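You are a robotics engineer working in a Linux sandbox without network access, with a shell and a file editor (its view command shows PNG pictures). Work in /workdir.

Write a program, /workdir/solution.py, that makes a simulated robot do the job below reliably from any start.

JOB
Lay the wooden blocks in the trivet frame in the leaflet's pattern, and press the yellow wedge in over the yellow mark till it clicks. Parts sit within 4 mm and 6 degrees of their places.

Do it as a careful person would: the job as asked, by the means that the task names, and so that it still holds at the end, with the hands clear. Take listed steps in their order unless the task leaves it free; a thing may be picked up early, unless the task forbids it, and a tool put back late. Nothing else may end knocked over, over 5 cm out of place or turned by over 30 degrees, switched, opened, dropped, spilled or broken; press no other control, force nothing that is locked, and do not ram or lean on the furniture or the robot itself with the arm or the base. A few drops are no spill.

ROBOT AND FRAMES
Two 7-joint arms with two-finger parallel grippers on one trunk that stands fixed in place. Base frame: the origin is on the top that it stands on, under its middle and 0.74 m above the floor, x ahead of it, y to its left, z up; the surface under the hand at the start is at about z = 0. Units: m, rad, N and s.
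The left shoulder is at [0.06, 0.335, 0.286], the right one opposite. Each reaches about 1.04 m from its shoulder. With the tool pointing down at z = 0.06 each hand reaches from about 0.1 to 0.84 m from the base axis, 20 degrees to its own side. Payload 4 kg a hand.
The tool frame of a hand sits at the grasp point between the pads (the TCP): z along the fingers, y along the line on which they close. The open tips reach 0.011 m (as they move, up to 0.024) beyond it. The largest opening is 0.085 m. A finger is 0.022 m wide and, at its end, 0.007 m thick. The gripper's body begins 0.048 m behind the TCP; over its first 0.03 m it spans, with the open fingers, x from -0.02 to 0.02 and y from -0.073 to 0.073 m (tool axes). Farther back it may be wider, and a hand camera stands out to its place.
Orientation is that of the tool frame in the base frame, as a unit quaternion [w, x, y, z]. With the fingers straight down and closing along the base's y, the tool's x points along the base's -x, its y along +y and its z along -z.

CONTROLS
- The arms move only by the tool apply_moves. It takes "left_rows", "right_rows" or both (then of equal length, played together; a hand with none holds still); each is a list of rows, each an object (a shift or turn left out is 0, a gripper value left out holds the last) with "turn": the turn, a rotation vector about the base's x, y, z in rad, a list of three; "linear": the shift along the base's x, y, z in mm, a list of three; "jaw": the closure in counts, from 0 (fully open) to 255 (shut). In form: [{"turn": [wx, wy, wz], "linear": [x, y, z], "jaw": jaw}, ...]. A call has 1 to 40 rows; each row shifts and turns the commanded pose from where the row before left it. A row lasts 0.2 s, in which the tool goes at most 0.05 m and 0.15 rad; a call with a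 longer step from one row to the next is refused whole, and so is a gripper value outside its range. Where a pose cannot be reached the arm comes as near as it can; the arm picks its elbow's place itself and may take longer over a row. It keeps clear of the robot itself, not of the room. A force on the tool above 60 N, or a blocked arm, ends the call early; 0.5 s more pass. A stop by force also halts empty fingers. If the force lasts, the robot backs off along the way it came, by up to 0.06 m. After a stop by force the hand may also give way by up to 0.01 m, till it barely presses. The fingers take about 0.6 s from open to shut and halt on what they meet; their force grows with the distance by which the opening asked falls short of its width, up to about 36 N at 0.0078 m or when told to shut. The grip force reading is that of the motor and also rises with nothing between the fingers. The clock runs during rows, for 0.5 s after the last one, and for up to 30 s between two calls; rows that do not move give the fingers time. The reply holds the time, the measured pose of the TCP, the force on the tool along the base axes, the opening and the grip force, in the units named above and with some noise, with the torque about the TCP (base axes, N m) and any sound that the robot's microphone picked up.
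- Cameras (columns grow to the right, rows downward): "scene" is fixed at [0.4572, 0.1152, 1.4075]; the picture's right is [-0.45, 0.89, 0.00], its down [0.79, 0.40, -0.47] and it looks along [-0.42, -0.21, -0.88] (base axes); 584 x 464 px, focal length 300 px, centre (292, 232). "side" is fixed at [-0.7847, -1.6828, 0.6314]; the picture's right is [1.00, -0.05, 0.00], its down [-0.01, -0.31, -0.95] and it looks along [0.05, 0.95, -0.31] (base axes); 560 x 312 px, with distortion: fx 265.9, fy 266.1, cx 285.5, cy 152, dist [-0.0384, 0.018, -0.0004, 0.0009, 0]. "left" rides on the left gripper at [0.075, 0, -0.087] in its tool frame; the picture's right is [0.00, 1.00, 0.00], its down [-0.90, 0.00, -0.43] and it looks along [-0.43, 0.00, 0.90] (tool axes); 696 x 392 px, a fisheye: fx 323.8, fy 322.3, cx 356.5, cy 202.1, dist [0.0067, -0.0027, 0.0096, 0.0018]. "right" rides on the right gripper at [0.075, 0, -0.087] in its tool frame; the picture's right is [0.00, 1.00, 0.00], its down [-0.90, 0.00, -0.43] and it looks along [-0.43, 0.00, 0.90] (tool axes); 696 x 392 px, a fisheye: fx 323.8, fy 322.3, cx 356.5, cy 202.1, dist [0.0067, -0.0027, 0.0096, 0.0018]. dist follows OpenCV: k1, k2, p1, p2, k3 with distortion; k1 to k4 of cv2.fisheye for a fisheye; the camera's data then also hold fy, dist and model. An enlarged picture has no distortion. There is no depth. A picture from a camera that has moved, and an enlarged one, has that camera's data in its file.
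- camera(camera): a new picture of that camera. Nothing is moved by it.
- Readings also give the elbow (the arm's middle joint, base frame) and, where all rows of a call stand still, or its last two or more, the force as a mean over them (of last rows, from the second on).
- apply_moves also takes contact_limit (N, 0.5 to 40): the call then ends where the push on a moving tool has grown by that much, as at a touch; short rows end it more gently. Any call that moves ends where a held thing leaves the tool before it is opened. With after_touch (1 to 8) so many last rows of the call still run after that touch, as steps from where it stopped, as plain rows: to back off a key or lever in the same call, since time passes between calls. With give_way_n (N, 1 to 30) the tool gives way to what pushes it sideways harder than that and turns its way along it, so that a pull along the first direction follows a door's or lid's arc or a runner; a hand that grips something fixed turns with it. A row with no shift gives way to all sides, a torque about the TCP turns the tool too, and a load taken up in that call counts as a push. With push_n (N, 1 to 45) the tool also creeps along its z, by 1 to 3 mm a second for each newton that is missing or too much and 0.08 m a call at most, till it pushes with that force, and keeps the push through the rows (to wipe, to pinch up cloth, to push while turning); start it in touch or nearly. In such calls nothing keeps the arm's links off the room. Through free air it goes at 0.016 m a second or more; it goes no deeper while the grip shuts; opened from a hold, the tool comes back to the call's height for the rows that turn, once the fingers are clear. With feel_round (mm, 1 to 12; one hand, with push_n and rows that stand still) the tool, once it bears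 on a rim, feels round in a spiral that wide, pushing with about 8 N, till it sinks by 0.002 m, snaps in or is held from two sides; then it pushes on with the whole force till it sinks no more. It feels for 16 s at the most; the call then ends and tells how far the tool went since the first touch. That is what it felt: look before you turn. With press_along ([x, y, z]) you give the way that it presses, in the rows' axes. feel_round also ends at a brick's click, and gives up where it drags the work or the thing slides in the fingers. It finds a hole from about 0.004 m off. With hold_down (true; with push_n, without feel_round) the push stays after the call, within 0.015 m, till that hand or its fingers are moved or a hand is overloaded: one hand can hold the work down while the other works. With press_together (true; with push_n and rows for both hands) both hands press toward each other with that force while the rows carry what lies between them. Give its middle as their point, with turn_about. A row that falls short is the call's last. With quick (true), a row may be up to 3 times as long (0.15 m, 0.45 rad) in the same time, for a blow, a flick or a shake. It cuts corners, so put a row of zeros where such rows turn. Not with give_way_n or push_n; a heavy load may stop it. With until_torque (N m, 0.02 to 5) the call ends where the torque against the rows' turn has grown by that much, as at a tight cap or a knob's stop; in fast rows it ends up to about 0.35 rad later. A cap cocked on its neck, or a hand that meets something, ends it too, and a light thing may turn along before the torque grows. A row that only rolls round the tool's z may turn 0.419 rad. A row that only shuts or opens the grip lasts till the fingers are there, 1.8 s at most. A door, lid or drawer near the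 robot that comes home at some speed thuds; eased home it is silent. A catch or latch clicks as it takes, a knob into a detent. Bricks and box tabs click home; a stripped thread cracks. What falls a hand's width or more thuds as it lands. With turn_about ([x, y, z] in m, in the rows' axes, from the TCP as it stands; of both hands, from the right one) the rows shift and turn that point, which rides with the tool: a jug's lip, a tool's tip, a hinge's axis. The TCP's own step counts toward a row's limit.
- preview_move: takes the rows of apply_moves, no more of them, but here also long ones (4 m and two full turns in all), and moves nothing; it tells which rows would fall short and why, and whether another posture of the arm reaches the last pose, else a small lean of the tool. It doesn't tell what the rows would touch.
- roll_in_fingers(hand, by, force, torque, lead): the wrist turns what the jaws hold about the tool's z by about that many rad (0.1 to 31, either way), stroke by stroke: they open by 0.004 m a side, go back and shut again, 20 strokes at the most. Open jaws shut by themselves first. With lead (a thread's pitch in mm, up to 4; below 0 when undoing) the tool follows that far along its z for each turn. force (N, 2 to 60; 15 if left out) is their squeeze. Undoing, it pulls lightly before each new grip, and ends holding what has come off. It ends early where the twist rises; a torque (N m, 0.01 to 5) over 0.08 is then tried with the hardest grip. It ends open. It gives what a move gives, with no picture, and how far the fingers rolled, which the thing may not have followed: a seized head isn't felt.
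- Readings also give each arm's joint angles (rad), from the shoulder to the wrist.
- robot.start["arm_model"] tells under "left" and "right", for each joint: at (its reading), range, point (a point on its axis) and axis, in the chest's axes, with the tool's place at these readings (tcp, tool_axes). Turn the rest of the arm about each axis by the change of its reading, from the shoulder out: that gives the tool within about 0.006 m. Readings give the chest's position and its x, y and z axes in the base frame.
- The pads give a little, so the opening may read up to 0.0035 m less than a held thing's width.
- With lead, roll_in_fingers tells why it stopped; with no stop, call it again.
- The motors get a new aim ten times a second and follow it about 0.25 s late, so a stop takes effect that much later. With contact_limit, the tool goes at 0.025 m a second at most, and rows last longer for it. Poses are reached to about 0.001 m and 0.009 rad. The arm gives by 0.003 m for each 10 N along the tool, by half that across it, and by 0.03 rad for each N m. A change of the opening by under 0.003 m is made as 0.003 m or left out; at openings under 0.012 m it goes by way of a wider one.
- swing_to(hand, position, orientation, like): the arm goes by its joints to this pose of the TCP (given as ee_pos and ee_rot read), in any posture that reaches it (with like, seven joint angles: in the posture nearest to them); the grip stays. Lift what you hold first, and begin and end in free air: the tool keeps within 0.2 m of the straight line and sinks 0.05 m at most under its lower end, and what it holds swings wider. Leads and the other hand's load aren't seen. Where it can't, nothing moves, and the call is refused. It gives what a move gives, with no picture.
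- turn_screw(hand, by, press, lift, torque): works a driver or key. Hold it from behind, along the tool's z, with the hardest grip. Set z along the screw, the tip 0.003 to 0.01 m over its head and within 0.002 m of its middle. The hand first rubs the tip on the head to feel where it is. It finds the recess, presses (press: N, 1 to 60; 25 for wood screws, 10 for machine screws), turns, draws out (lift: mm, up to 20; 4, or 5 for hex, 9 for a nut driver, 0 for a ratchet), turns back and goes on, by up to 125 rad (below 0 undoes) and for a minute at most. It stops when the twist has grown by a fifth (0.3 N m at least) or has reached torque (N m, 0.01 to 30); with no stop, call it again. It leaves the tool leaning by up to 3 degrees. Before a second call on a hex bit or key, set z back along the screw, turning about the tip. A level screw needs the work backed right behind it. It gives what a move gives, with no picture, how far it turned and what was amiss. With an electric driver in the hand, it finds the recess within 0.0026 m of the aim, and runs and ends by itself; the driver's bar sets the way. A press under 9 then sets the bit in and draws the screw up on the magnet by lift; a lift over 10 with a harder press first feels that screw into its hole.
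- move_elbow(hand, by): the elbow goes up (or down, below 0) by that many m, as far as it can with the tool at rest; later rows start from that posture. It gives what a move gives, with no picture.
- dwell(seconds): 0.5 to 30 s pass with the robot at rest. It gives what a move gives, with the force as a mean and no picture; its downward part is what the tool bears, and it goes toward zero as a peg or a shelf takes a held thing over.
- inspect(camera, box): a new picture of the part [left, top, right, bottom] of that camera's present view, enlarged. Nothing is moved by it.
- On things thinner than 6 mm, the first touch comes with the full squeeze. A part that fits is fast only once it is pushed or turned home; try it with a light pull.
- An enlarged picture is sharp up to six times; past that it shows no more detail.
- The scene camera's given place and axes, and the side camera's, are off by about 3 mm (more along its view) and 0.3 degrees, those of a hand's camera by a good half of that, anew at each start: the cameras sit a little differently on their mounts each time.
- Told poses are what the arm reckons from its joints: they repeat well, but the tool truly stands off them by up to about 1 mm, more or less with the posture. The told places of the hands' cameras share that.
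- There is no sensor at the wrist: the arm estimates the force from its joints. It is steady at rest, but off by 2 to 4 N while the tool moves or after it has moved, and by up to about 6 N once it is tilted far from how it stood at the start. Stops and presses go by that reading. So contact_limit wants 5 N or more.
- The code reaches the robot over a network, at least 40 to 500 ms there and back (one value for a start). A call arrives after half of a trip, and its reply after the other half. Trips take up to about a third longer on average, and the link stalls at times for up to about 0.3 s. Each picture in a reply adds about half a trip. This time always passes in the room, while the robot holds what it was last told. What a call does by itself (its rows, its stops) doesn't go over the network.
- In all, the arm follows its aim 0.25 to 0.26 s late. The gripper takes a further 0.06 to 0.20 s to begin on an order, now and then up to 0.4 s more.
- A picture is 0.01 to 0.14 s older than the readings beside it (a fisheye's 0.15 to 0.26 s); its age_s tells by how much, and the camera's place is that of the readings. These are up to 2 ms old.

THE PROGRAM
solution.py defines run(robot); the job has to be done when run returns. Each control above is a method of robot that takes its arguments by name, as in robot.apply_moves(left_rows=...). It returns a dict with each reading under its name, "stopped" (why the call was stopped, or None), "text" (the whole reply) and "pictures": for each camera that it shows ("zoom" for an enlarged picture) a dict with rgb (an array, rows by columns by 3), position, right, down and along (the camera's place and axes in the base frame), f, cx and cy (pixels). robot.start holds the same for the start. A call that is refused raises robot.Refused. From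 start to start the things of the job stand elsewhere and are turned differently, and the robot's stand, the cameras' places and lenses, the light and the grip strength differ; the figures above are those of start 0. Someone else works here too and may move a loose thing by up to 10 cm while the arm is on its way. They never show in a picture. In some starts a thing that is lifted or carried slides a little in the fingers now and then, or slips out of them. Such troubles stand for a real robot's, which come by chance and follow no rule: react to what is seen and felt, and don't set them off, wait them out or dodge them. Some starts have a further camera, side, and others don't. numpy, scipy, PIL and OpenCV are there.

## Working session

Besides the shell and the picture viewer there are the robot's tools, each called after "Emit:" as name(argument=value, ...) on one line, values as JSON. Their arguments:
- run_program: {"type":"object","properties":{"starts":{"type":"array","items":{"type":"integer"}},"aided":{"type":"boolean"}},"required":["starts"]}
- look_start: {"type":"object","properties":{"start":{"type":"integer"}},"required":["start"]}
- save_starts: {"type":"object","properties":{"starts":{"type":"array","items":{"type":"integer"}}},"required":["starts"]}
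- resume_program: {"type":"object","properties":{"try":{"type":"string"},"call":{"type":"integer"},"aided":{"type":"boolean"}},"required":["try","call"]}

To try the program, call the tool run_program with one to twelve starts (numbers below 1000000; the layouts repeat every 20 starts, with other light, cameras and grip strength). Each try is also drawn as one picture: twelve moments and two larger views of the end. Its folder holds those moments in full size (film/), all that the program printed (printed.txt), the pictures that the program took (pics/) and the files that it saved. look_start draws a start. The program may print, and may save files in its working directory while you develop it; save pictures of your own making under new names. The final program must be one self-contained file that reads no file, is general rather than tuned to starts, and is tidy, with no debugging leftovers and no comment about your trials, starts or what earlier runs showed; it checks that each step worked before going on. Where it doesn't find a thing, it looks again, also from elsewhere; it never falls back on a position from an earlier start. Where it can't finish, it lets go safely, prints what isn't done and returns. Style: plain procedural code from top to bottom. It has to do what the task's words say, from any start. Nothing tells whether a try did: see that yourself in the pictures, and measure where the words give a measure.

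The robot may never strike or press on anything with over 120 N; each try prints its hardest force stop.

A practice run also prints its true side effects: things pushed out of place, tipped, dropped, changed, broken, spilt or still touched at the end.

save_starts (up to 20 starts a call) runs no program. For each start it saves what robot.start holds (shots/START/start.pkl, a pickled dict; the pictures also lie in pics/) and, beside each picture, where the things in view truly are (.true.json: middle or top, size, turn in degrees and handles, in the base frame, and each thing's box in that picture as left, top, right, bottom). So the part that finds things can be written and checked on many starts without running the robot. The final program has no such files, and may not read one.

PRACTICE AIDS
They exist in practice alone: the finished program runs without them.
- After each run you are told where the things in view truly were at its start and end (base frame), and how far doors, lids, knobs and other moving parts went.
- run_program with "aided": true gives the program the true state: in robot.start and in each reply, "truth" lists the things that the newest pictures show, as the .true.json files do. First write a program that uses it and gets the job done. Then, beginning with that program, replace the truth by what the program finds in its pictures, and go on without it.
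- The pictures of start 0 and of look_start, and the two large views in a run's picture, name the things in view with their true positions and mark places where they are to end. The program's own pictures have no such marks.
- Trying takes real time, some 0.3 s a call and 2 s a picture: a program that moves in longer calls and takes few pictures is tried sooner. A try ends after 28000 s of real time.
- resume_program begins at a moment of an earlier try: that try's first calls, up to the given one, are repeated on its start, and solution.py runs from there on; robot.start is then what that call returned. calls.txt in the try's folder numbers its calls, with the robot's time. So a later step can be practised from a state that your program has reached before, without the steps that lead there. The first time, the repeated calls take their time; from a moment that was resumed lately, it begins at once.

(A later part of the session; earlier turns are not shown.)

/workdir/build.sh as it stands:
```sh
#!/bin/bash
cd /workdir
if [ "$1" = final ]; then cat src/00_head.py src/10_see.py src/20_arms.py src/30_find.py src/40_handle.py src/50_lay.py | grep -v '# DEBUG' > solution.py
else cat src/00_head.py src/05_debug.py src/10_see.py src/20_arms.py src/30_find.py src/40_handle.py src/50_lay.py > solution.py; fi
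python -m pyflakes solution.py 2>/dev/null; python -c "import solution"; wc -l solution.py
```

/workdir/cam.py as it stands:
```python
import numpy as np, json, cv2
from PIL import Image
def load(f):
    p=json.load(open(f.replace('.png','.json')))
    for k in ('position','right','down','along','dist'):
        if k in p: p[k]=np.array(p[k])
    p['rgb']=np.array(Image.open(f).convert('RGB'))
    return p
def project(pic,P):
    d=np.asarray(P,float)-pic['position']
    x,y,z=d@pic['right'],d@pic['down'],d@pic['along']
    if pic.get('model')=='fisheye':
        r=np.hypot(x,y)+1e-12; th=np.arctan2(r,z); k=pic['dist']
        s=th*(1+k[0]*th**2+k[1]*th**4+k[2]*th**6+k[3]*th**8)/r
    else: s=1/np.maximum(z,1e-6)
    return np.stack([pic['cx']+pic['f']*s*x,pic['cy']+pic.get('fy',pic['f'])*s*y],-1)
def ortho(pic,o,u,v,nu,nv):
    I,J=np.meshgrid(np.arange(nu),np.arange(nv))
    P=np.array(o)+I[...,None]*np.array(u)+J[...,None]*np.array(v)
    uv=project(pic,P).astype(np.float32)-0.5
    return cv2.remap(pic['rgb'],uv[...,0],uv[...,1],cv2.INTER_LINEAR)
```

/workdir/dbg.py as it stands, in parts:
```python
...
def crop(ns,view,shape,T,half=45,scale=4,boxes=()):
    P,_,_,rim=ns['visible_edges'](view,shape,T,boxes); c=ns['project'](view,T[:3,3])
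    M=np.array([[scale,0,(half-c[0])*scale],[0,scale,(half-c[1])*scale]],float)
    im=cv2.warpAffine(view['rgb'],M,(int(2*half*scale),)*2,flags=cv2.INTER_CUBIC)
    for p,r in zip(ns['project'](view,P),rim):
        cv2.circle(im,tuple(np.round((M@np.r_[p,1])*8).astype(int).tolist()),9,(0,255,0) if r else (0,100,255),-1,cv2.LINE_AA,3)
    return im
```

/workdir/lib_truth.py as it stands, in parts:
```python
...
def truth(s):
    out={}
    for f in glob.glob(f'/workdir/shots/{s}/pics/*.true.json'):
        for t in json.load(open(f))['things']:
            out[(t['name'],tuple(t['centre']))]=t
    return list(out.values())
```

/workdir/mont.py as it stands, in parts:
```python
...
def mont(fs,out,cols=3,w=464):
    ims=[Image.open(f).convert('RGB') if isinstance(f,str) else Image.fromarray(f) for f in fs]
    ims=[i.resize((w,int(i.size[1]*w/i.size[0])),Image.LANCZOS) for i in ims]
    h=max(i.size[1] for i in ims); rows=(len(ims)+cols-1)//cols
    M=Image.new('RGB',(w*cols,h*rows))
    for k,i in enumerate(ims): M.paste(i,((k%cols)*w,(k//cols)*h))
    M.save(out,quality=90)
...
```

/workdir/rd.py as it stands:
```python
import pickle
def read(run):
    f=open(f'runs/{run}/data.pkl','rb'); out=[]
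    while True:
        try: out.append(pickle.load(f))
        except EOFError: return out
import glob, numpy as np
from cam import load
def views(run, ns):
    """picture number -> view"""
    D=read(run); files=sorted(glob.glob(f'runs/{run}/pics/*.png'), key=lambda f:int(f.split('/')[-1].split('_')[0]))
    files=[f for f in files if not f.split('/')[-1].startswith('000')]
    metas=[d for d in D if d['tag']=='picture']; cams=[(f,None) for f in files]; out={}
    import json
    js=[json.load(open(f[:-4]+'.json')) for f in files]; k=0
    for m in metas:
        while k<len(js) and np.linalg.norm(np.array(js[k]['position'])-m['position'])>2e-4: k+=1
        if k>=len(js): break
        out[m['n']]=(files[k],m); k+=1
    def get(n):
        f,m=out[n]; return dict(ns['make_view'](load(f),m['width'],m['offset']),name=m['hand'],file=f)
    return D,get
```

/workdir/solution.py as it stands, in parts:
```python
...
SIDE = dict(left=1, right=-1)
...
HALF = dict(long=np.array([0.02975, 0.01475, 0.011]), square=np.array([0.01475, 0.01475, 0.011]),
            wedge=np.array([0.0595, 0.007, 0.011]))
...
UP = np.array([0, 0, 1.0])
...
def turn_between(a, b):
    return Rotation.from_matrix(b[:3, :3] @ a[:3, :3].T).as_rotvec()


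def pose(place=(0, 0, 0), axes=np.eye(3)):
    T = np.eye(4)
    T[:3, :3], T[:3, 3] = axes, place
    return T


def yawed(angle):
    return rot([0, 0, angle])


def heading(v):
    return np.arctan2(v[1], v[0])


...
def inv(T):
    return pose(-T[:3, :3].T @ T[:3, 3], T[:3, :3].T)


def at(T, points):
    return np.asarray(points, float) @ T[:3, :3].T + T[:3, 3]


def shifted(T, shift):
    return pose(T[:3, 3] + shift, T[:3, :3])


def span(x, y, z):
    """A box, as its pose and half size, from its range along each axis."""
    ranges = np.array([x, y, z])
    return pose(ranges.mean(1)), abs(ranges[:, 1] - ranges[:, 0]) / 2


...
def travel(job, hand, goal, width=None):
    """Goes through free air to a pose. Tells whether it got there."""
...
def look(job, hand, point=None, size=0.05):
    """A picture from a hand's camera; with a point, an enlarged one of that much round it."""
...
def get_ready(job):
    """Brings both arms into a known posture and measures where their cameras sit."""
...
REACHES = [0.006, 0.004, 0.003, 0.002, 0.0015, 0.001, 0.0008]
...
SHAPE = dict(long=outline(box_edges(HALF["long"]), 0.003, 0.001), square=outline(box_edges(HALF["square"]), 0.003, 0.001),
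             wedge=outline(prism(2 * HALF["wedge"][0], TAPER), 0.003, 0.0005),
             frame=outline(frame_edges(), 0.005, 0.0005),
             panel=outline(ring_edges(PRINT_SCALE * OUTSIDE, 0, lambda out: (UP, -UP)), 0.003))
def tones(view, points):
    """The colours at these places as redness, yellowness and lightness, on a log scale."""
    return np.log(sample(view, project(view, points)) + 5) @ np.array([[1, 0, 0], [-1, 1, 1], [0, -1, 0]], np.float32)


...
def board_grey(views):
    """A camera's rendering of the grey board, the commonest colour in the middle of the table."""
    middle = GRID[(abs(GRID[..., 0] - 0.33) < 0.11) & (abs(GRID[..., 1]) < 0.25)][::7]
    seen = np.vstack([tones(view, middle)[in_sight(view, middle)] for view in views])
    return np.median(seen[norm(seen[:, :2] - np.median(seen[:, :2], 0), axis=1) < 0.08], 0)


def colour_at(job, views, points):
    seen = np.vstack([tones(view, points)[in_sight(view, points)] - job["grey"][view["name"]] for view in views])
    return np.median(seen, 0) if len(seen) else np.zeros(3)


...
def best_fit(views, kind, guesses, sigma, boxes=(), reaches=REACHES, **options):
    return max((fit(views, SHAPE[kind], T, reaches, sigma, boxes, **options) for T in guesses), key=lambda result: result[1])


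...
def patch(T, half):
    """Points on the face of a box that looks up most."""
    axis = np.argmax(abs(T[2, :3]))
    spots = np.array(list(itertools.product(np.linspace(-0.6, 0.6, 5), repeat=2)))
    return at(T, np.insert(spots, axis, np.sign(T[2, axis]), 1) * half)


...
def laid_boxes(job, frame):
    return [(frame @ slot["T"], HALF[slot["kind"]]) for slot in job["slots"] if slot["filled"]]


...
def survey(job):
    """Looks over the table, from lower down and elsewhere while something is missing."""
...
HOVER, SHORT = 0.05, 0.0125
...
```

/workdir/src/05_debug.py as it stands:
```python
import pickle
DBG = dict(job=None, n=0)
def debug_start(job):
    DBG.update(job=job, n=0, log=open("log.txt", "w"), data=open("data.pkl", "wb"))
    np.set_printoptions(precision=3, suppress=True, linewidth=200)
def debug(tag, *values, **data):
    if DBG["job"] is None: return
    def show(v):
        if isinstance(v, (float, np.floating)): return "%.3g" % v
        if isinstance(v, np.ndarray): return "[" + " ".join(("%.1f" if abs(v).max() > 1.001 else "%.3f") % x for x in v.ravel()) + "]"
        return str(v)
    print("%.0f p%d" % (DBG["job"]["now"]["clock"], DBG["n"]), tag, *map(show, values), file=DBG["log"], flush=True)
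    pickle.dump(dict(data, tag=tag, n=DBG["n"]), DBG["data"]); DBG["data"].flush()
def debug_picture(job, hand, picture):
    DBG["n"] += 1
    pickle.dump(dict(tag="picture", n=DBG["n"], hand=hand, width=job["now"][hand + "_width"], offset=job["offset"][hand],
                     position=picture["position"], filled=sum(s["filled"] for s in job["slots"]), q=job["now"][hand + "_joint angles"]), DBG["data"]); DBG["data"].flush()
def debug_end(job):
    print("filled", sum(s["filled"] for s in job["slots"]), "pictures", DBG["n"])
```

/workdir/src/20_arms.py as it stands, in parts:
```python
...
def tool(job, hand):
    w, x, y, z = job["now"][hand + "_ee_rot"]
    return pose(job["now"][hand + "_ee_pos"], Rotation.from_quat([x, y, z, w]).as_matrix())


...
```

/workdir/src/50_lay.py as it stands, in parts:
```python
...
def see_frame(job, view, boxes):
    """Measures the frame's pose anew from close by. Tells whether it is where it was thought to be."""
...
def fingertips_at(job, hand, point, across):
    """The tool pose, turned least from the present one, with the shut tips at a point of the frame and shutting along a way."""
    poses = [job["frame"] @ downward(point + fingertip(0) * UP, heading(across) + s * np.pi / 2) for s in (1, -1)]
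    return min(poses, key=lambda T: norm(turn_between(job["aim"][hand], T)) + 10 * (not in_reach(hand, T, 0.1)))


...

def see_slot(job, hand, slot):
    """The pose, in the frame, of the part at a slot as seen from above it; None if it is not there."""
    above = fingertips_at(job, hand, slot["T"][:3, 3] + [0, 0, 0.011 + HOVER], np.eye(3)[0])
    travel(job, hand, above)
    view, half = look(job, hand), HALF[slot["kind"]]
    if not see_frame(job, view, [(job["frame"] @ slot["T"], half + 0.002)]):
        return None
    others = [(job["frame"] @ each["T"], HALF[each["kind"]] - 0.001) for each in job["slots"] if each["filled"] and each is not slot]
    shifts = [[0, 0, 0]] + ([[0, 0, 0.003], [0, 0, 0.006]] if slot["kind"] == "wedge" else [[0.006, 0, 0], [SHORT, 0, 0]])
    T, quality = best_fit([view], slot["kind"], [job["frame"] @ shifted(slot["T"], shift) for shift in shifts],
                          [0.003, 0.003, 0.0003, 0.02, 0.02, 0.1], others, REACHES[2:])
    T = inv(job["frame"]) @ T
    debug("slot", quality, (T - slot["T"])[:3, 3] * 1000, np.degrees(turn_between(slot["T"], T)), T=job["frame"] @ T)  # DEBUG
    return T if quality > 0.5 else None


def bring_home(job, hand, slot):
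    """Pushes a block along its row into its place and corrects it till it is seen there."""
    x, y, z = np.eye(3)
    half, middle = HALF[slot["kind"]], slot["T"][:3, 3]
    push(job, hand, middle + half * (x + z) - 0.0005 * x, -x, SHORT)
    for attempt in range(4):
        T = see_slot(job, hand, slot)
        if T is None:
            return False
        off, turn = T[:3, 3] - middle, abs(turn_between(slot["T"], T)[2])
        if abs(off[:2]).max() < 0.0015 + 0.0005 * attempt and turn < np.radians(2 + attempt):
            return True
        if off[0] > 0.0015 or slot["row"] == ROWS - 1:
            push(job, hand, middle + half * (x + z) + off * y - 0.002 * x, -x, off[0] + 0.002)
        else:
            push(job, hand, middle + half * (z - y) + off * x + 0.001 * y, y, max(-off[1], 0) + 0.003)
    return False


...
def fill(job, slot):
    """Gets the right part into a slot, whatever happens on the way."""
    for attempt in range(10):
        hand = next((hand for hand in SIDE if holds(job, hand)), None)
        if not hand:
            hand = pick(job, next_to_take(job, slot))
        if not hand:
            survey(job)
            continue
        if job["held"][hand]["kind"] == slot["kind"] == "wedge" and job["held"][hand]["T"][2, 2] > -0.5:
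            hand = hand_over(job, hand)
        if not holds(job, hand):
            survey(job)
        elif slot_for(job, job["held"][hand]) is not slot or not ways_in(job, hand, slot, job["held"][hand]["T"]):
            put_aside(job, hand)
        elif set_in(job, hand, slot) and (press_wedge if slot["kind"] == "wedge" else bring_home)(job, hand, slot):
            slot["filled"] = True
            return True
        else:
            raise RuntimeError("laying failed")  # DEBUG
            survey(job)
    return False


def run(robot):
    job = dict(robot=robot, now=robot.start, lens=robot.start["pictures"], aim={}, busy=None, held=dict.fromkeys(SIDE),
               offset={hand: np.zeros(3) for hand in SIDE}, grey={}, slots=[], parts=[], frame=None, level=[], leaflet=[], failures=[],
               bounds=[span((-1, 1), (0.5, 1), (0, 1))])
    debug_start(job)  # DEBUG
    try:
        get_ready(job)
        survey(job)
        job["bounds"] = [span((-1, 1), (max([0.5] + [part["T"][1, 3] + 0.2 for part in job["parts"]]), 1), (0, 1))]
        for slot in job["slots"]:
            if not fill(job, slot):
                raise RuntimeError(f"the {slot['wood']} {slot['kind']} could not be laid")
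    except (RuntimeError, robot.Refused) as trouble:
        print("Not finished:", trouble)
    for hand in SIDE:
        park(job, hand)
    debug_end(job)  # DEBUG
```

```bash
cd /workdir && tail -n +34 runs/011_start12/log.txt | cut -c1-130 | grep -v " frame \| grip " 
```

```text
211 p33 slot 0.675 [-0.949 0.166 0.027] [-1.0 -0.2 0.0]
211 p33 plan left square maple 1.43 True [0.492 -0.020 -0.870]
229 p35 examine square maple left [0.188 -0.193 0.021] [0.279 -0.412 0.867] 0.812 [-1.1 -1.3 1.4]
241 p36 held 0.907 [0.694 -0.079 -0.069] [-0.0 -1.1 0.0]
245 p36 down 7 True [0.205 0.152 -0.347]
252 p36 push True [-0.220 0.357 0.391] 0
254 p37 slot 0.72 [-0.4 -1.1 0.1] [-0.577 0.037 0.650]
254 p37 plan left long cherry 0.118 True [0.000 -0.000 -1.000]
259 p39 examine long cherry left [0.427 0.195 0.020] [0.000 -0.000 1.000] 0.745 [-1.6 0.4 -0.6]
272 p40 held 0.802 [1.7 -0.1 -0.9] [0.011 -0.240 -0.049]
276 p40 down 8.15 True [-0.025 0.153 -0.912]
282 p40 push True [0.149 0.630 -0.328] 0
285 p41 slot 0.757 [-0.470 -0.108 0.061] [-0.049 -0.003 -0.023]
285 p41 plan left long walnut 1.27 True [-0.000 -0.000 -1.000]
291 p43 examine long walnut left [0.297 -0.265 0.021] [0.000 0.000 1.000] 0.844 [-1.3 -1.6 -1.5]
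303 p44 held 0.687 [-0.1 -0.1 2.6] [-0.008 0.190 0.014]
307 p44 down 5.41 True [-0.2 -0.9 -1.4]
314 p44 push True [-0.2 1.6 -1.0] 0
317 p45 slot 0.535 [-0.411 0.586 0.024] [-0.3 -0.2 -1.2]
317 p45 plan left square maple 3.96 False [-0.267 -0.126 -0.955]
325 p47 examine square maple left [0.200 0.435 0.022] [-0.000 -0.000 1.000] 0.779 [-0.3 0.1 1.8]
339 p48 held 0.79 [-0.5 -0.2 2.7] [0.0 -1.3 -0.1]
344 p48 aside [0.361 -0.060 0.020]
345 p48 plan left square maple 0.137 True [0.001 -0.002 -1.000]
349 p50 examine square maple left [0.363 -0.061 0.023] [-0.000 -0.000 1.000] 0.839 [2.0 -0.9 2.9]
359 p51 held 0.872 [1.2 -0.1 -0.1] [-0.0 1.1 0.0]
363 p51 down 7.09 True [0.292 -0.034 -0.241]
369 p51 push True [0.5 0.6 1.1] 0
372 p52 slot 0.857 [2.7 -0.6 0.1] [-0.290 -0.395 -0.994]
376 p52 push True [-0.269 -0.154 0.450] 0
379 p53 slot 0.845 [-0.333 -0.399 0.043] [-0.502 0.017 0.253]
379 p53 plan right square cherry 1.66 True [0.000 0.000 -1.000]
392 p55 examine square cherry right [0.301 0.260 0.020] [0.000 -0.000 1.000] 0.828 [0.9 1.1 -0.8]
403 p56 held 0.867 [0.499 -0.165 -0.861] [-0.013 -0.755 -0.025]
407 p56 down 7.68 True [1.3 -0.6 0.1]
413 p56 push True [0.763 0.068 -0.615] 0
416 p57 slot 0.868 [0.613 -0.074 0.067] [-0.058 -0.137 0.701]
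416 p57 plan right long walnut 4.82 False [-0.183 0.232 -0.955]
422 p59 examine long walnut right [0.135 0.258 0.010] [0.000 0.000 1.000] 0.794 [0.8 2.2 0.3]
434 p60 held 0.775 [-0.5 -0.1 2.8] [0.0 2.8 -0.0]
439 p60 aside [0.361 0.159 0.019]
440 p60 plan right long walnut 0.606 True [-0.003 -0.005 -1.000]
444 p62 examine long walnut right [0.362 0.159 0.020] [-0.000 -0.000 1.000] 0.822 [1.8 0.0 1.4]
455 p63 held 0.858 [-0.946 0.184 0.777] [-0.037 0.034 0.047]
459 p63 down 6.36 True [1.5 -1.5 -1.1]
466 p63 push True [0.886 0.571 -0.336] 0
468 p64 slot 0.626 [-0.186 -0.317 0.025] [-0.278 -0.079 -0.095]
468 p64 plan right long maple 0.17 True [0.000 0.000 -1.000]
475 p66 examine long maple right [0.422 -0.224 0.021] [-0.000 0.000 1.000] 0.871 [0.748 -0.519 -0.350]
486 p67 held 0.739 [0.229 -0.113 -0.035] [0.0 -1.4 -0.0]
490 p67 down 6.92 True [0.279 -0.161 -0.306]
497 p67 push True [-0.382 0.497 -0.554] 0
500 p68 slot 0.945 [-0.234 0.467 0.147] [-1.1 0.1 -0.0]
500 p68 plan left square cherry 4.21 False [-0.129 0.266 -0.955]
511 p70 examine square cherry left [0.285 0.435 0.021] [0.000 -0.000 1.000] 0.743 [-0.754 0.677 0.650]
524 p71 held 0.765 [2.6 0.1 0.4] [-0.0 11.1 0.0]
529 p71 reply left stopped in row 5 (left hand): the force on the tool changed by as much as was asked; the commanded pose now lie
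530 p71 aside [0.361 -0.061 0.024]
531 p71 plan left square cherry 0.236 True [0.002 0.000 -1.000]
535 p73 examine square cherry left [0.360 -0.059 0.022] [0.000 -0.000 1.000] 0.787 [-0.2 2.4 -2.0]
546 p74 held 0.73 [0.792 -0.124 0.116] [0.006 -0.829 -0.035]
550 p74 down 7.15 True [-0.739 -0.714 0.614]
557 p74 push True [-1.0 -0.4 1.6] 0
560 p75 slot 0.52 [0.068 -0.234 0.023] [0.2 0.2 3.4]
566 p75 push True [-0.426 -0.141 0.341] 0
571 p76 slot 0.569 [-0.898 -0.638 -0.008] [0.657 -0.303 0.933]
571 p76 plan left long maple 0.236 True [0.000 0.000 -1.000]
584 p78 examine long maple left [0.477 0.266 0.022] [0.000 0.000 1.000] 0.86 [-0.643 0.107 0.392]
596 p79 held 0.903 [0.323 -0.124 0.484] [0.1 -1.6 -0.1]
601 p79 down 6.84 True [-1.3 -0.9 -1.0]
608 p79 push True [-0.9 -0.3 -1.1] 0
610 p80 slot 0.63 [-0.4 -1.1 0.2] [1.2 0.0 -0.1]
610 p80 plan left long cherry 0.352 True [0.000 -0.000 -1.000]
618 p82 examine long cherry left [0.371 0.402 0.021] [-0.000 0.000 1.000] 0.766 [-0.953 0.791 -0.240]
635 p83 held 0.789 [1.3 -0.2 0.0] [0.1 -1.3 -0.1]
639 p83 down 8.45 True [-0.698 0.322 0.149]
646 p83 push True [-0.287 0.545 0.253] 0
648 p84 slot 0.531 [-0.682 0.132 -0.016] [0.6 -0.2 1.7]
648 p84 plan left long walnut 5.28 False [0.039 -0.099 -0.994]
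657 p86 examine long walnut left [0.183 -0.260 0.017] [0.238 -0.068 0.969] 0.797 [-2.1 -1.1 -1.2]
670 p87 held 0.916 [0.584 -0.203 0.110] [0.006 -0.311 0.024]
676 p87 aside [0.361 0.159 0.021]
678 p87 plan left long walnut 0.181 True [0.002 -0.004 -1.000]
684 p89 examine long walnut left [0.360 0.160 0.021] [-0.000 -0.000 1.000] 0.842 [-1.0 1.3 -0.2]
695 p90 held 0.78 [0.2 -0.0 2.5] [0.074 0.189 -0.109]
700 p90 down 3.31 True [-0.041 -0.306 0.925]
707 p90 push True [-0.0 0.4 1.4] 0
709 p91 slot 0.417 [0.3 1.8 0.0] [-0.268 -0.003 -0.196]
```

```bash
cd /workdir && cat > t10.py <<'E'
from solution import *
from rd import *; from dbg import crop; from mont import mont
import sys
np.set_printoptions(precision=2,suppress=True,linewidth=150)
D,get=views(sys.argv[1],globals())
ims=[]
for a in sys.argv[2:]:
    n,tag,kind=(a.split(':')+['',''])[:3]; n=int(n); v=get(n)
    if not tag: ims.append(v['rgb']); continue
    T=[d for d in D if d['tag']==tag and d['n']==n][-1]['T']
    h=dict(frame=200,wedge=150).get(kind,85) if 'dist' in v else v['rgb'].shape[0]/2
    ims.append(crop(globals(),v,SHAPE[kind],T,h,255/h))
mont(ims,'/tmp/a.png',3,460)
E
python t10.py 011_start12 91:slot:long 45:slot:long 76:slot:square 91 84:slot:long 90:held:long
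```

```text
(no output)
```

View /tmp/a.png

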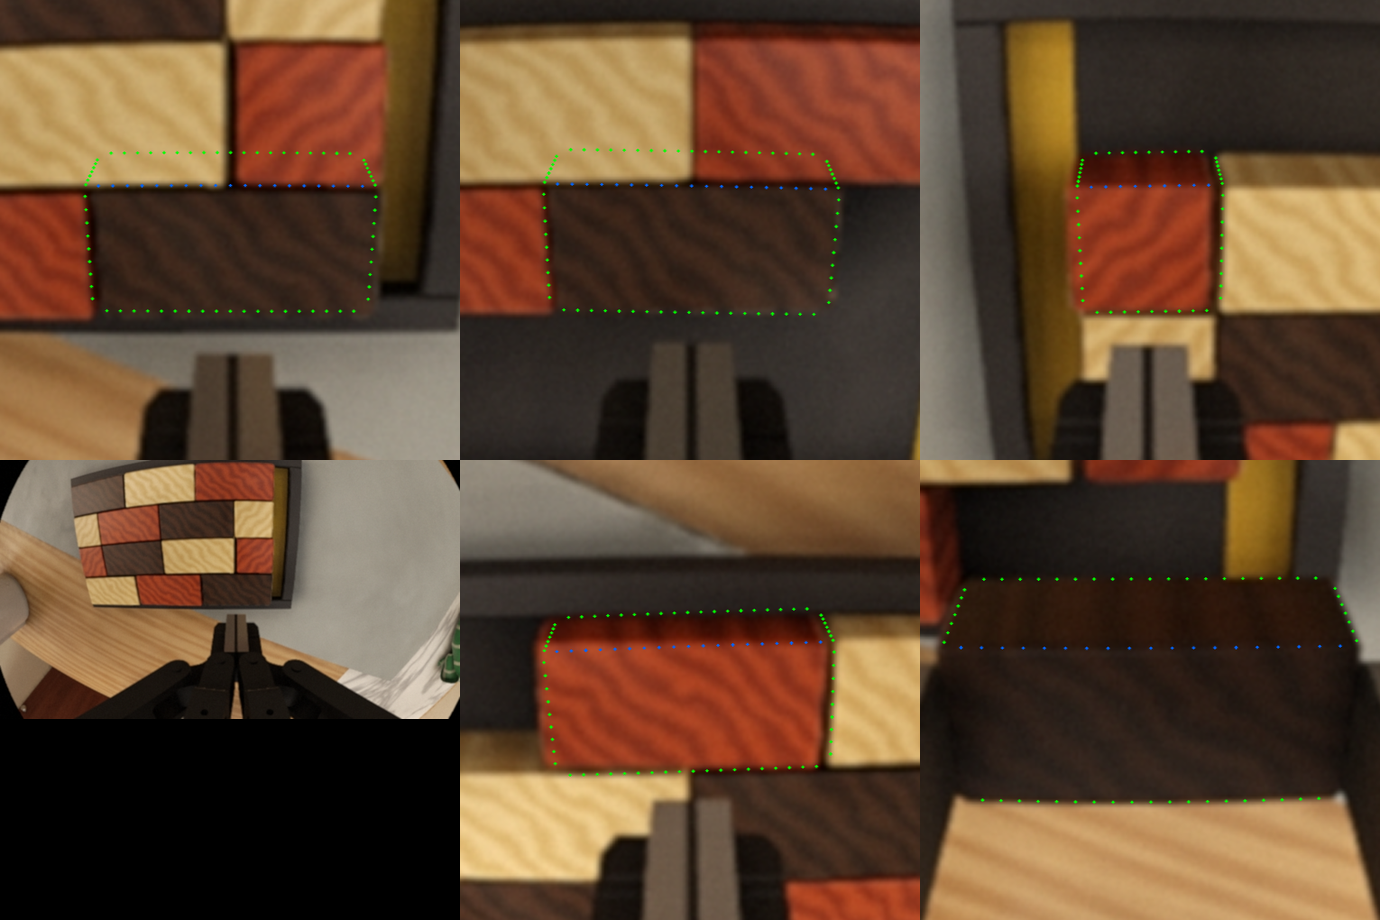

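```bash
cd /workdir && cat > t11.py <<'E'
from solution import *
from rd import *; from mont import mont
import sys,time
np.set_printoptions(precision=2,suppress=True,linewidth=150)
def locate(job, view, slot):
    """The pose in the frame of the top face at a slot, how well it stands out all round, and its colour."""
    half, step = HALF[slot["kind"]], 0.0005
    grid = step * np.stack(np.meshgrid(np.arange(-100, 101), np.arange(-60, 61), 0, indexing="ij"), -1)[:, :, 0]
    colour = colour_at(job, [view], patch(job["frame"] @ shifted(slot["T"], [0.005, 0, 0]), half * [0.7, 0.8, 1]))
    sizes = [2 * np.round((half[1::-1] + band) / step - 0.5).astype(int) + 1 for band in (-0.002, 0, 0.002)]
    best = 0, slot["T"]
    for angle in np.radians(np.arange(-12, 13)):
        T = slot["T"] @ pose(axes=yawed(angle))
        off = tones(view, at(job["frame"] @ T, grid + half * UP)) - job["grey"][view["name"]] - colour
        likeness = np.exp(-((off / [0.17, 0.2, 0.45]) ** 2).sum(-1))
        sums = [cv2.boxFilter(likeness, -1, size.tolist(), normalize=False) for size in sizes]
        inner, outer = np.diff(sums, axis=0) / np.diff(np.prod(sizes, 1))[:, None, None]
        score = (inner - outer) * (abs(grid - [0.005, 0, 0]) < [0.012, 0.009, 1]).all(-1)
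        if score.max() > best[0]:
            best = score.max(), T @ pose(grid.reshape(-1, 3)[score.argmax()])
    return best[1], best[0], colour
D,get=views(sys.argv[1],globals())
slots=[d for d in D if d['tag']=='survey'][0]['slots']; pics={d['n']:d for d in D if d['tag']=='picture'}
job=dict(grey={h:board_grey([get(n) for n in range(3,11) if pics[n]['hand']==h]) for h in SIDE})
for d in D:
    if d['tag']=='frame': job['frame']=d['T']
    if d['tag']=='slot':
        k=pics[d['n']]['filled']; slot=slots[k]; v=get(d['n']); t=time.time()
        T,q,c=locate(job,v,slot); t=time.time()-t
        o=locate(job,v,slots[k+1]) if k<13 else (0,0,0)
        print(d['n'],slot['kind'],slot['wood'],'%.2f'%q,(T-slot['T'])[:2,3]*1000,'%.0f'%np.degrees(heading(T[:3,0])),'edge',((inv(job['frame'])@d['T'])-slot['T'])[:2,3]*1000,c,'| empty %.2f'%o[1],o[2],'%.2f'%t)
E
python t11.py 011_start12
```

```text
25 long walnut 0.52 [ 0.  -1.5] 0 edge [-0.25 -1.04] [ 0.33  0.21 -1.16] | empty 0.27 [ 0.06 -0.   -1.31] 0.18
29 long maple 0.66 [ 0.  -1.5] 0 edge [ 0.08 -1.03] [0.12 0.33 0.16] | empty 0.27 [ 0.06 -0.01 -1.44] 0.17
33 long cherry 0.39 [0.5 0. ] 0 edge [-0.95  0.17] [ 0.87  0.44 -1.06] | empty 0.20 [ 0.08  0.   -1.67] 0.18
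37 square maple 0.67 [ 0.02 -1.  ] 1 edge [-0.36 -1.11] [0.13 0.37 0.27] | empty 0.26 [ 0.02 -0.03 -0.76] 0.17
41 long cherry 0.39 [ 1.  -0.5] 0 edge [-0.47 -0.11] [ 0.83  0.44 -0.65] | empty 0.41 [ 0.02 -0.05 -0.76] 0.18
45 long walnut 0.47 [1. 0.] 0 edge [-0.41  0.59] [ 0.31  0.18 -1.05] | empty 0.18 [ 0.03 -0.02 -0.74] 0.17
52 square maple 0.64 [ 2.5 -0.5] 0 edge [ 2.69 -0.56] [0.12 0.35 0.31] | empty 0.23 [ 0.05 -0.   -1.46] 0.17
53 square maple 0.64 [0. 0.] 0 edge [-0.33 -0.4 ] [0.12 0.35 0.32] | empty 0.22 [ 0.05 -0.01 -1.47] 0.17
57 square cherry 0.49 [0.5  0.01] 1 edge [ 0.61 -0.07] [ 0.86  0.46 -0.85] | empty 0.26 [ 0.05 -0.03 -1.01] 0.18
64 long walnut 0.55 [ 1.5 -0.5] 0 edge [-0.19 -0.32] [ 0.31  0.17 -1.14] | empty 0.33 [ 0.04 -0.03 -0.9 ] 0.17
68 long maple 0.68 [0.  0.5] 0 edge [-0.23  0.47] [0.12 0.34 0.25] | empty 0.23 [ 0.05  0.   -0.93] 0.17
75 square cherry 0.54 [ 0.97 -1.52] -1 edge [ 0.07 -0.23] [ 0.86  0.46 -0.78] | empty 0.23 [ 0.07  0.   -0.82] 0.17
76 square cherry 0.57 [ 1.  -1.5] 0 edge [-0.9  -0.64] [ 0.85  0.46 -0.67] | empty 0.23 [ 0.07  0.01 -0.79] 0.18
80 long maple 0.72 [ 0.  -1.5] 0 edge [-0.38 -1.08] [0.13 0.38 0.36] | empty 0.13 [ 0.05  0.   -0.95] 0.17
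84 long cherry 0.54 [ 0.98 -1.02] -1 edge [-0.68  0.13] [ 0.85  0.45 -0.64] | empty 0.13 [ 0.07  0.01 -0.99] 0.18
91 long walnut 0.54 [2. 0.] 0 edge [0.27 1.8 ] [ 0.29  0.17 -1.08] | empty 0.00 0 0.17
```

```bash
cd /workdir && python - <<'E'
p='src/50_lay.py'; s=open(p).read()
a=s.index('def see_slot'); b=s.index('def bring_home')
s=s[:a]+'''def locate(job, view, slot):
    """The pose, in the frame, of the block at a slot, told by the colour of its top. None if no block is there."""
    half, step = HALF[slot["kind"]], 0.0005
    grid = step * np.stack(np.meshgrid(np.arange(-100, 101), np.arange(-60, 61), 0, indexing="ij"), -1)[:, :, 0]
    colour = colour_at(job, [view], patch(job["frame"] @ shifted(slot["T"], [0.005, 0, 0]), half * [0.7, 0.8, 1]))
    sizes = [2 * np.round((half[1::-1] + band) / step - 0.5).astype(int) + 1 for band in (-0.002, 0, 0.002)]
    best, best_score = None, 0.25
    for angle in np.radians(np.arange(-12, 13)):
        T = slot["T"] @ pose(axes=yawed(angle))
        off = tones(view, at(job["frame"] @ T, grid + half * UP)) - job["grey"][view["name"]] - colour
        likeness = np.exp(-((off / (0.15 * norm(colour[:2]) + np.array([0.12, 0.15, 0.4]))) ** 2).sum(-1))
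        sums = [cv2.boxFilter(likeness, -1, size.tolist(), normalize=False) for size in sizes]
        inner, outer = np.diff(sums, axis=0) / np.diff(np.prod(sizes, 1))[:, None, None]
        score = (inner - outer) * (abs(grid - [0.005, 0, 0]) < [0.012, 0.009, 1]).all(-1)
        if score.max() > best_score:
            best, best_score = T @ pose(grid.reshape(-1, 3)[score.argmax()]), score.max()
    debug("slot", best_score, colour, *([] if best is None else [(best - slot["T"])[:2, 3] * 1000, np.degrees(heading(best[:3, 0]))]), T=None if best is None else job["frame"] @ best)  # DEBUG
    return best if norm(colour[:2]) > 0.15 else None


def see_slot(job, hand, slot):
    """The pose, in the frame, of the part at a slot as seen from above it; None if it is not there."""
    above = fingertips_at(job, hand, slot["T"][:3, 3] + [0, 0, 0.011 + HOVER], np.eye(3)[0])
    travel(job, hand, above)
    view = look(job, hand)
    if not see_frame(job, view, [(job["frame"] @ slot["T"], HALF[slot["kind"]] + 0.002)]):
        return None
    if slot["kind"] != "wedge":
        return locate(job, view, slot)
    T, quality = best_fit([view], "wedge", [job["frame"] @ shifted(slot["T"], z * UP) for z in (0, 0.003, 0.006)],
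                          [0.003, 0.003, 0.002, 0.05, 0.05, 0.05], laid_boxes(job, job["frame"]), REACHES[2:])
    T = inv(job["frame"]) @ T
    debug("slot", quality, (T - slot["T"])[:3, 3] * 1000, np.degrees(turn_between(slot["T"], T)), T=job["frame"] @ T)  # DEBUG
    return T if quality > 0.4 else None


'''+s[b:]
s=s.replace('''abs(off[:2]).max() < 0.0015 + 0.0005 * attempt''','''abs(off[:2]).max() < 0.0018 + 0.0005 * attempt''').replace('if off[0] > 0.0015 or','if off[0] > 0.0018 or')
s=s.replace('''        get_ready(job)
        survey(job)
        job["bounds"] = [span((-1, 1), (max([0.5] + [part["T"][1, 3] + 0.2 for part in job["parts"]]), 1), (0, 1))]
        for slot in job["slots"]:
            if not fill(job, slot):''','''        begin(job)
        for slot in job["slots"]:
            if not slot["filled"] and not fill(job, slot):''')
s=s.replace('''def run(robot):''','''def begin(job):
    if debug_resume(job): return  # DEBUG
    get_ready(job)
    survey(job)
    job["bounds"] = [span((-1, 1), (max([0.5] + [part["T"][1, 3] + 0.2 for part in job["parts"]]), 1), (0, 1))]


def run(robot):''')
s=s.replace('''    for attempt in range(10):
''','''    for attempt in range(10):
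        debug_save(job)  # DEBUG
''')
open(p,'w').write(s)
p='src/05_debug.py'; s=open(p).read()
s+='''def debug_save(job):
    state = {k: v for k, v in job.items() if k not in ("robot", "now", "lens")}
    state["lens"] = {h: dict(job["lens"][h], rgb=np.zeros(job["lens"][h]["rgb"].shape, bool)[..., :1]) for h in SIDE}
    state["now"] = {k: v for k, v in job["now"].items() if k != "pictures"}
    import zlib
    debug("state", sum(s["filled"] for s in job["slots"]), "%.2f" % job["now"]["clock"], state=zlib.compress(pickle.dumps(state)), clock=job["now"]["clock"])
def debug_resume(job):
    if job["now"]["clock"] < 1: return False
    import zlib
    job.update(pickle.loads(zlib.decompress(RESUME)))
    return True
RESUME = None
'''
open(p,'w').write(s)
E
cat > res.py <<'E'
"""res.py RUN CLOCK: embeds the saved state nearest to CLOCK in solution.py and prints the call to resume from."""
import sys,re
from rd import read
run,clock=sys.argv[1],float(sys.argv[2])
d=min((d for d in read(run) if d['tag']=='state'),key=lambda d:abs(d['clock']-clock))
s=open('solution.py').read()
s=re.sub(r'RESUME = .*',lambda m:'RESUME = '+repr(d['state']),s,count=1); open('solution.py','w').write(s)
L=open(f'runs/{run}/calls.txt').read().split('\n')
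print(d['clock'])
for l in L:
    m=re.search(r'([\d.]+) s',l)
    if m and abs(float(m.group(1))-d['clock'])<0.6: print(l[:150])
E
./build.sh; head -c 900 runs/011_start12/calls.txt; tail -n 3 runs/011_start12/calls.txt | cut -c1-200
```

```text
1267 solution.py
1 1.6 s apply_moves
2 3.7 s apply_moves
3 8.6 s swing_to
4 10.4 s apply_moves
5 10.5 s camera
6 15.3 s swing_to
7 17.1 s apply_moves
8 17.2 s camera
9 19.9 s apply_moves
10 19.9 s camera
11 22.2 s apply_moves
12 22.3 s camera
13 24.6 s apply_moves
14 24.7 s camera
15 28.2 s apply_moves
16 30.8 s apply_moves
17 30.9 s camera
18 33.2 s apply_moves
19 33.3 s camera
20 35.5 s apply_moves
21 35.6 s camera
22 37.9 s apply_moves
23 38.0 s camera
24 42.5 s apply_moves
25 42.6 s inspect
26 44.1 s apply_moves
27 44.2 s inspect
28 54.0 s apply_moves
29 54.1 s inspect
30 55.8 s apply_moves
31 55.9 s inspect
32 57.5 s apply_moves
33 60.1 s apply_moves
34 61.7 s apply_moves
35 63.3 s apply_moves
36 64.5 s apply_moves
37 68.1 s apply_moves
38 70.7 s apply_moves
39 70.8 s camera
40 73.1 s apply_moves
41 73.2 s camera
42 75.5 s apply_moves
43 75.6 s camera
44 77.8 s apply_moves
45 77.9 s camera
46 81.5 s416 709.5 s camera
417 714.1 s apply_moves
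418 717.9 s swing_to
```

Emit:
run_program(starts=[12])

```text
start 12: the program ran to its end; ended at 117 s after 58 calls; force stops 0; side effects: none; picture: runs/012_start12/film.png
truly, at the start (base frame, m): trivet frame middle [0.266, 0.067, 0.019], turned -64.0 degrees; long walnut block middle [0.384, -0.294, 0.021], turned -8.0 degrees; long maple block middle [0.351, -0.111, 0.021], turned 98.0 degrees; long cherry block middle [0.481, -0.221, 0.021], turned 86.0 degrees; square maple block middle [0.201, 0.436, 0.021], turned 25.0 degrees; long cherry block middle [0.372, 0.402, 0.021], turned 78.0 degrees; long walnut block middle [0.47, -0.037, 0.021], turned 78.0 degrees; square maple block middle [0.189, -0.192, 0.019], turned -38.0 degrees; square cherry block middle [0.3, 0.26, 0.021], turned -89.0 degrees; long walnut block middle [0.135, 0.257, 0.011], turned -141.0 degrees; long maple block middle [0.421, -0.224, 0.021], turned -94.0 degrees; square cherry block middle [0.286, 0.435, 0.021], turned -65.0 degrees; long maple block middle [0.478, 0.267, 0.021], turned 5.0 degrees; long cherry block middle [0.429, 0.196, 0.021], turned -96.0 degrees; long walnut block middle [0.186, -0.259, 0.019], turned 16.0 degrees; locking wedge middle [0.42, 0.07, 0.021], turned 0.0 degrees
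truly, at the end (base frame, m): trivet frame middle [0.266, 0.067, 0.019], turned -64.0 degrees; long walnut block middle [0.277, 0.147, 0.029], turned 115.0 degrees; long maple block middle [0.346, -0.028, 0.033], turned 137.0 degrees; long cherry block middle [0.481, -0.221, 0.021], turned 86.0 degrees; square maple block middle [0.201, 0.436, 0.021], turned 25.0 degrees; long cherry block middle [0.372, 0.402, 0.021], turned 78.0 degrees; long walnut block middle [0.47, -0.037, 0.021], turned 78.0 degrees; square maple block middle [0.189, -0.192, 0.019], turned -38.0 degrees; square cherry block middle [0.3, 0.26, 0.021], turned -89.0 degrees; long walnut block middle [0.135, 0.257, 0.011], turned -141.0 degrees; long maple block middle [0.421, -0.224, 0.021], turned -94.0 degrees; square cherry block middle [0.286, 0.435, 0.021], turned -65.0 degrees; long maple block middle [0.478, 0.267, 0.021], turned 5.0 degrees; long cherry block middle [0.429, 0.196, 0.021], turned -96.0 degrees; long walnut block middle [0.186, -0.259, 0.019], turned 16.0 degrees; locking wedge middle [0.42, 0.07, 0.021], turned 0.0 degrees
Not finished: laying failed
filled 1 pictures 16
```

```bash
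cd /workdir && tail -n 9 runs/012_start12/log.txt | cut -c1-200; tail -n 8 runs/012_start12/calls.txt; ls runs/012_start12/film
```

```text
79 p13 down 6.72 True [-0.945 0.234 0.473]
86 p13 push True [-0.438 0.803 0.077] 0
89 p14 frame 0.776 [0.336 -0.003 0.045] [0.033 -0.017 -0.072]
89 p14 slot 0.517 [0.3 0.2 -1.4] [0.0 -1.5] 0
89 p14 state 1 88.60
89 p14 plan right long maple 0.155 True [0.055 -0.005 -0.998]
103 p16 examine long maple right [0.351 -0.111 0.022] [-0.000 -0.000 1.000] 0.872 [-0.087 -0.309 -0.244]
109 p16 grip 0.0597 [-0.497 0.252 0.950]
113 p16 reply right stopped in row 6 (right hand): the held thing left the tool; the commanded pose is now the measured one []
51 102.7 s inspect
52 104.3 s apply_moves
53 106.9 s apply_moves
54 108.8 s apply_moves
55 109.8 s apply_moves
56 111.0 s apply_moves
57 112.7 s apply_moves
58 117.3 s apply_moves
00_0s.png
01_9s.png
02_22s.png
03_28s.png
04_44s.png
05_60s.png
06_75s.png
07_80s.png
08_94s.png
09_101s.png
10_113s.png
11_117s.png
```

```bash
cd /workdir && python - <<'E'
p='src/50_lay.py'; s=open(p).read()
s=s.replace('''            raise RuntimeError("laying failed")  # DEBUG
''','''            debug("FAILED laying")  # DEBUG
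''')
open(p,'w').write(s)
p='src/05_debug.py'; s=open(p).read()
s=s.replace('''    job.update(pickle.loads(zlib.decompress(RESUME)))
''','''    now = job["now"]
    job.update(pickle.loads(zlib.decompress(RESUME)))
    if abs(now["clock"] - job["now"]["clock"]) > 0.5:
        job["now"] = dict(job["now"], **now)
        job["aim"] = {h: tool(job, h) for h in SIDE}
''')
open(p,'w').write(s)
E
./build.sh; python res.py 012_start12 88.6
```

```text
1271 solution.py
88.6
44 88.6 s apply_moves
45 88.7 s camera
```

Emit:
resume_program(try="012_start12", call=57)

```text
start 12: the program ran to its end; ended at 920 s after 475 calls; force stops 0; side effects: none; picture: runs/013_start12/film.png
truly, at the start (base frame, m): trivet frame middle [0.266, 0.067, 0.019], turned -64.0 degrees; long walnut block middle [0.384, -0.294, 0.021], turned -8.0 degrees; long maple block middle [0.351, -0.111, 0.021], turned 98.0 degrees; long cherry block middle [0.481, -0.221, 0.021], turned 86.0 degrees; square maple block middle [0.201, 0.436, 0.021], turned 25.0 degrees; long cherry block middle [0.372, 0.402, 0.021], turned 78.0 degrees; long walnut block middle [0.47, -0.037, 0.021], turned 78.0 degrees; square maple block middle [0.189, -0.192, 0.019], turned -38.0 degrees; square cherry block middle [0.3, 0.26, 0.021], turned -89.0 degrees; long walnut block middle [0.135, 0.257, 0.011], turned -141.0 degrees; long maple block middle [0.421, -0.224, 0.021], turned -94.0 degrees; square cherry block middle [0.286, 0.435, 0.021], turned -65.0 degrees; long maple block middle [0.478, 0.267, 0.021], turned 5.0 degrees; long cherry block middle [0.429, 0.196, 0.021], turned -96.0 degrees; long walnut block middle [0.186, -0.259, 0.019], turned 16.0 degrees; locking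 wedge middle [0.42, 0.07, 0.021], turned 0.0 degrees
truly, at the end (base frame, m): trivet frame middle [0.266, 0.067, 0.019], turned -64.0 degrees; long walnut block middle [0.278, 0.148, 0.029], turned 116.0 degrees; long maple block middle [0.263, 0.041, 0.029], turned -64.0 degrees; long cherry block middle [0.329, 0.04, 0.029], turned 116.0 degrees; square maple block middle [0.309, 0.013, 0.029], turned 26.0 degrees; long cherry block middle [0.223, 0.054, 0.029], turned -64.0 degrees; long walnut block middle [0.29, 0.054, 0.029], turned 116.0 degrees; square maple block middle [0.244, 0.148, 0.029], turned 26.0 degrees; square cherry block middle [0.217, 0.135, 0.029], turned -154.0 degrees; long walnut block middle [0.237, 0.095, 0.029], turned -64.0 degrees; long maple block middle [0.304, 0.094, 0.029], turned -64.0 degrees; square cherry block middle [0.282, 0.0, 0.029], turned -154.0 degrees; long maple block middle [0.196, 0.108, 0.029], turned -64.0 degrees; long cherry block middle [0.264, 0.108, 0.029], turned -64.0 degrees; long walnut block middle [0.248, 0.0, 0.029], turned -64.0 degrees; locking wedge middle [0.305, -0.014, 0.029], turned -64.0 degrees
filled 15 pictures 105
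```

```bash
cd /workdir && grep -n "survey\|FAILED\|noroute\|reply" runs/013_start12/log.txt | cut -c1-170; tail -n 38 runs/013_start12/log.txt | cut -c1-220
```

```text
4:144 p10 survey 8 14 [0.266 0.066 0.018]
51:335 p37 survey 8 10 [0.266 0.066 0.018]
55:375 p47 survey 8 10 [0.266 0.066 0.018]
71:448 p54 reply left stopped in row 5 (left hand): the force on the tool changed by as much as was asked; the commanded pose now lies on the row's line, as far along as 
80:474 p57 reply left stopped in row 5 (left hand): the force on the tool changed by as much as was asked; the commanded pose now lies on the row's line, as far along as 
118:608 p73 reply right stopped in row 5 (right hand): the force on the tool changed by as much as was asked; the commanded pose now lies on the row's line, as far along 
847 p99 push True [-0.040 -0.126 0.218] 0
850 p100 frame 0.827 [-0.019 -0.332 0.080] [0.040 -0.022 -0.026]
850 p100 slot 0.606 [0.3 0.2 -1.1] [0.5 -1.5] 0
850 p100 state 14 849.90
850 p100 plan left wedge yellow 0.173 True [0.248 0.043 -0.968]
856 p102 examine wedge yellow left [0.419 0.069 0.022] [-0.000 0.000 1.000] 0.857 [-3.9 -0.6 1.5]
862 p102 grip 0.0133 [-0.083 0.209 -0.147]
868 p103 held 0.865 [-0.9 -0.3 2.7] [0.0 -1.6 0.1]
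868 p103 frame 0.731 [-0.524 0.043 -0.076] [0.063 -0.072 -0.201]
871 p103 down 2.63 True [0.013 -0.144 0.838]
876 p104 frame 0.719 [0.209 -0.219 0.101] [0.023 -0.004 0.293]
876 p104 slot 0.947 [0.6 -2.6 8.7] [-3.6 -0.7 0.2]
879 p104 press 10.6 [-0.7, -2.5, 1.9]
881 p104 press 9.59 [-0.3, -1.8, 2.2]
882 p104 press 8.49 [-0.5, -0.6, 0.5]
884 p104 press 7.59 [-0.1, 0.1, 1.1]
885 p104 press 6.59 [-2.4, 0.1, 1.5]
886 p104 press 5.59 [-1.3, -1.9, 0.6]
888 p104 press 4.59 [-2.1, 0.9, 0.4]
889 p104 press 3.59 [-3.2, -0.3, 1.7]
890 p104 press 3.49 [-2.3, -0.3, 3.9]
892 p104 press 3.39 [-2.8, 0.4, 6.3]
893 p104 press 3.39 [-3.1, 0.8, 8.5]
895 p104 press 3.19 [-3.4, 1.3, 10.9]
896 p104 press 3.19 [-2.8, 0.8, 12.6]
898 p104 press 3.19 [-3.0, 1.1, 14.7]
899 p104 press 3.09 [-2.2, 2.5, 17.1]
900 p104 press 3.09 [-3.7, 2.3, 19.2]
902 p104 press 3.09 [-2.7, 3.6, 21.7]
903 p104 press 3.09 [-2.7, 3.4, 21.5]
904 p104 press 2.69 [-1.7, 3.2, 22.8]
906 p104 press -1.91 [0.6, 3.1, 17.4]
907 p104 press -1.91 [0.7, 3.5, 18.1]
909 p104 press -1.91 [0.3, 4.0, 20.5]
910 p104 press -1.91 [0.1, 4.7, 22.9]
912 p104 press -1.91 [-0.5, 5.1, 25.1]
916 p105 frame 0.732 [0.112 0.035 0.054] [-0.001 -0.001 -0.055]
916 p105 slot 0.962 [0.1 -0.6 5.6] [-0.728 -0.104 0.083]
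```

```bash
cd /workdir && cat lib_truth.py; python - <<'E'
from lib_truth import truth
import numpy as np
np.set_printoptions(precision=3,suppress=True)
for s in range(20):
    t=truth(s); 
    if s==0: print(t[0] if isinstance(t,list) else t)
    f=[x for x in t if 'frame' in x['name']][0]; w=[x for x in t if 'wedge' in x['name']][0]
    c=np.array(f['middle']); a=np.radians(f['turn'] if 'turn' in f else f['turned']); x=np.array([np.cos(a),np.sin(a),0]); y=np.array([-x[1],x[0],0])
    print(s,c,round(np.degrees(a)),'slot',(c+.09*x)[:2],'ends x',(c+.09*x+.06*y)[0].round(3),(c+.09*x-.06*y)[0].round(3),'wedge',w['middle'])
E
```

```text
import json,glob
def truth(s):
    out={}
    for f in glob.glob(f'/workdir/shots/{s}/pics/*.true.json'):
        for t in json.load(open(f))['things']:
            out[(t['name'],tuple(t['centre']))]=t
    return list(out.values())
{'name': 'trivet frame', 'centre': [0.267, -0.024, 0.017], 'size': [0.215, 0.141, 0.017], 'yaw': -7.0, 'tilt': 1, 'foot_top_z': [0.007, 0.027], 'box': [99, -135, 294, 100]}Traceback (most recent call last):
  File "<stdin>", line 8, in <module>
KeyError: 'middle'
```

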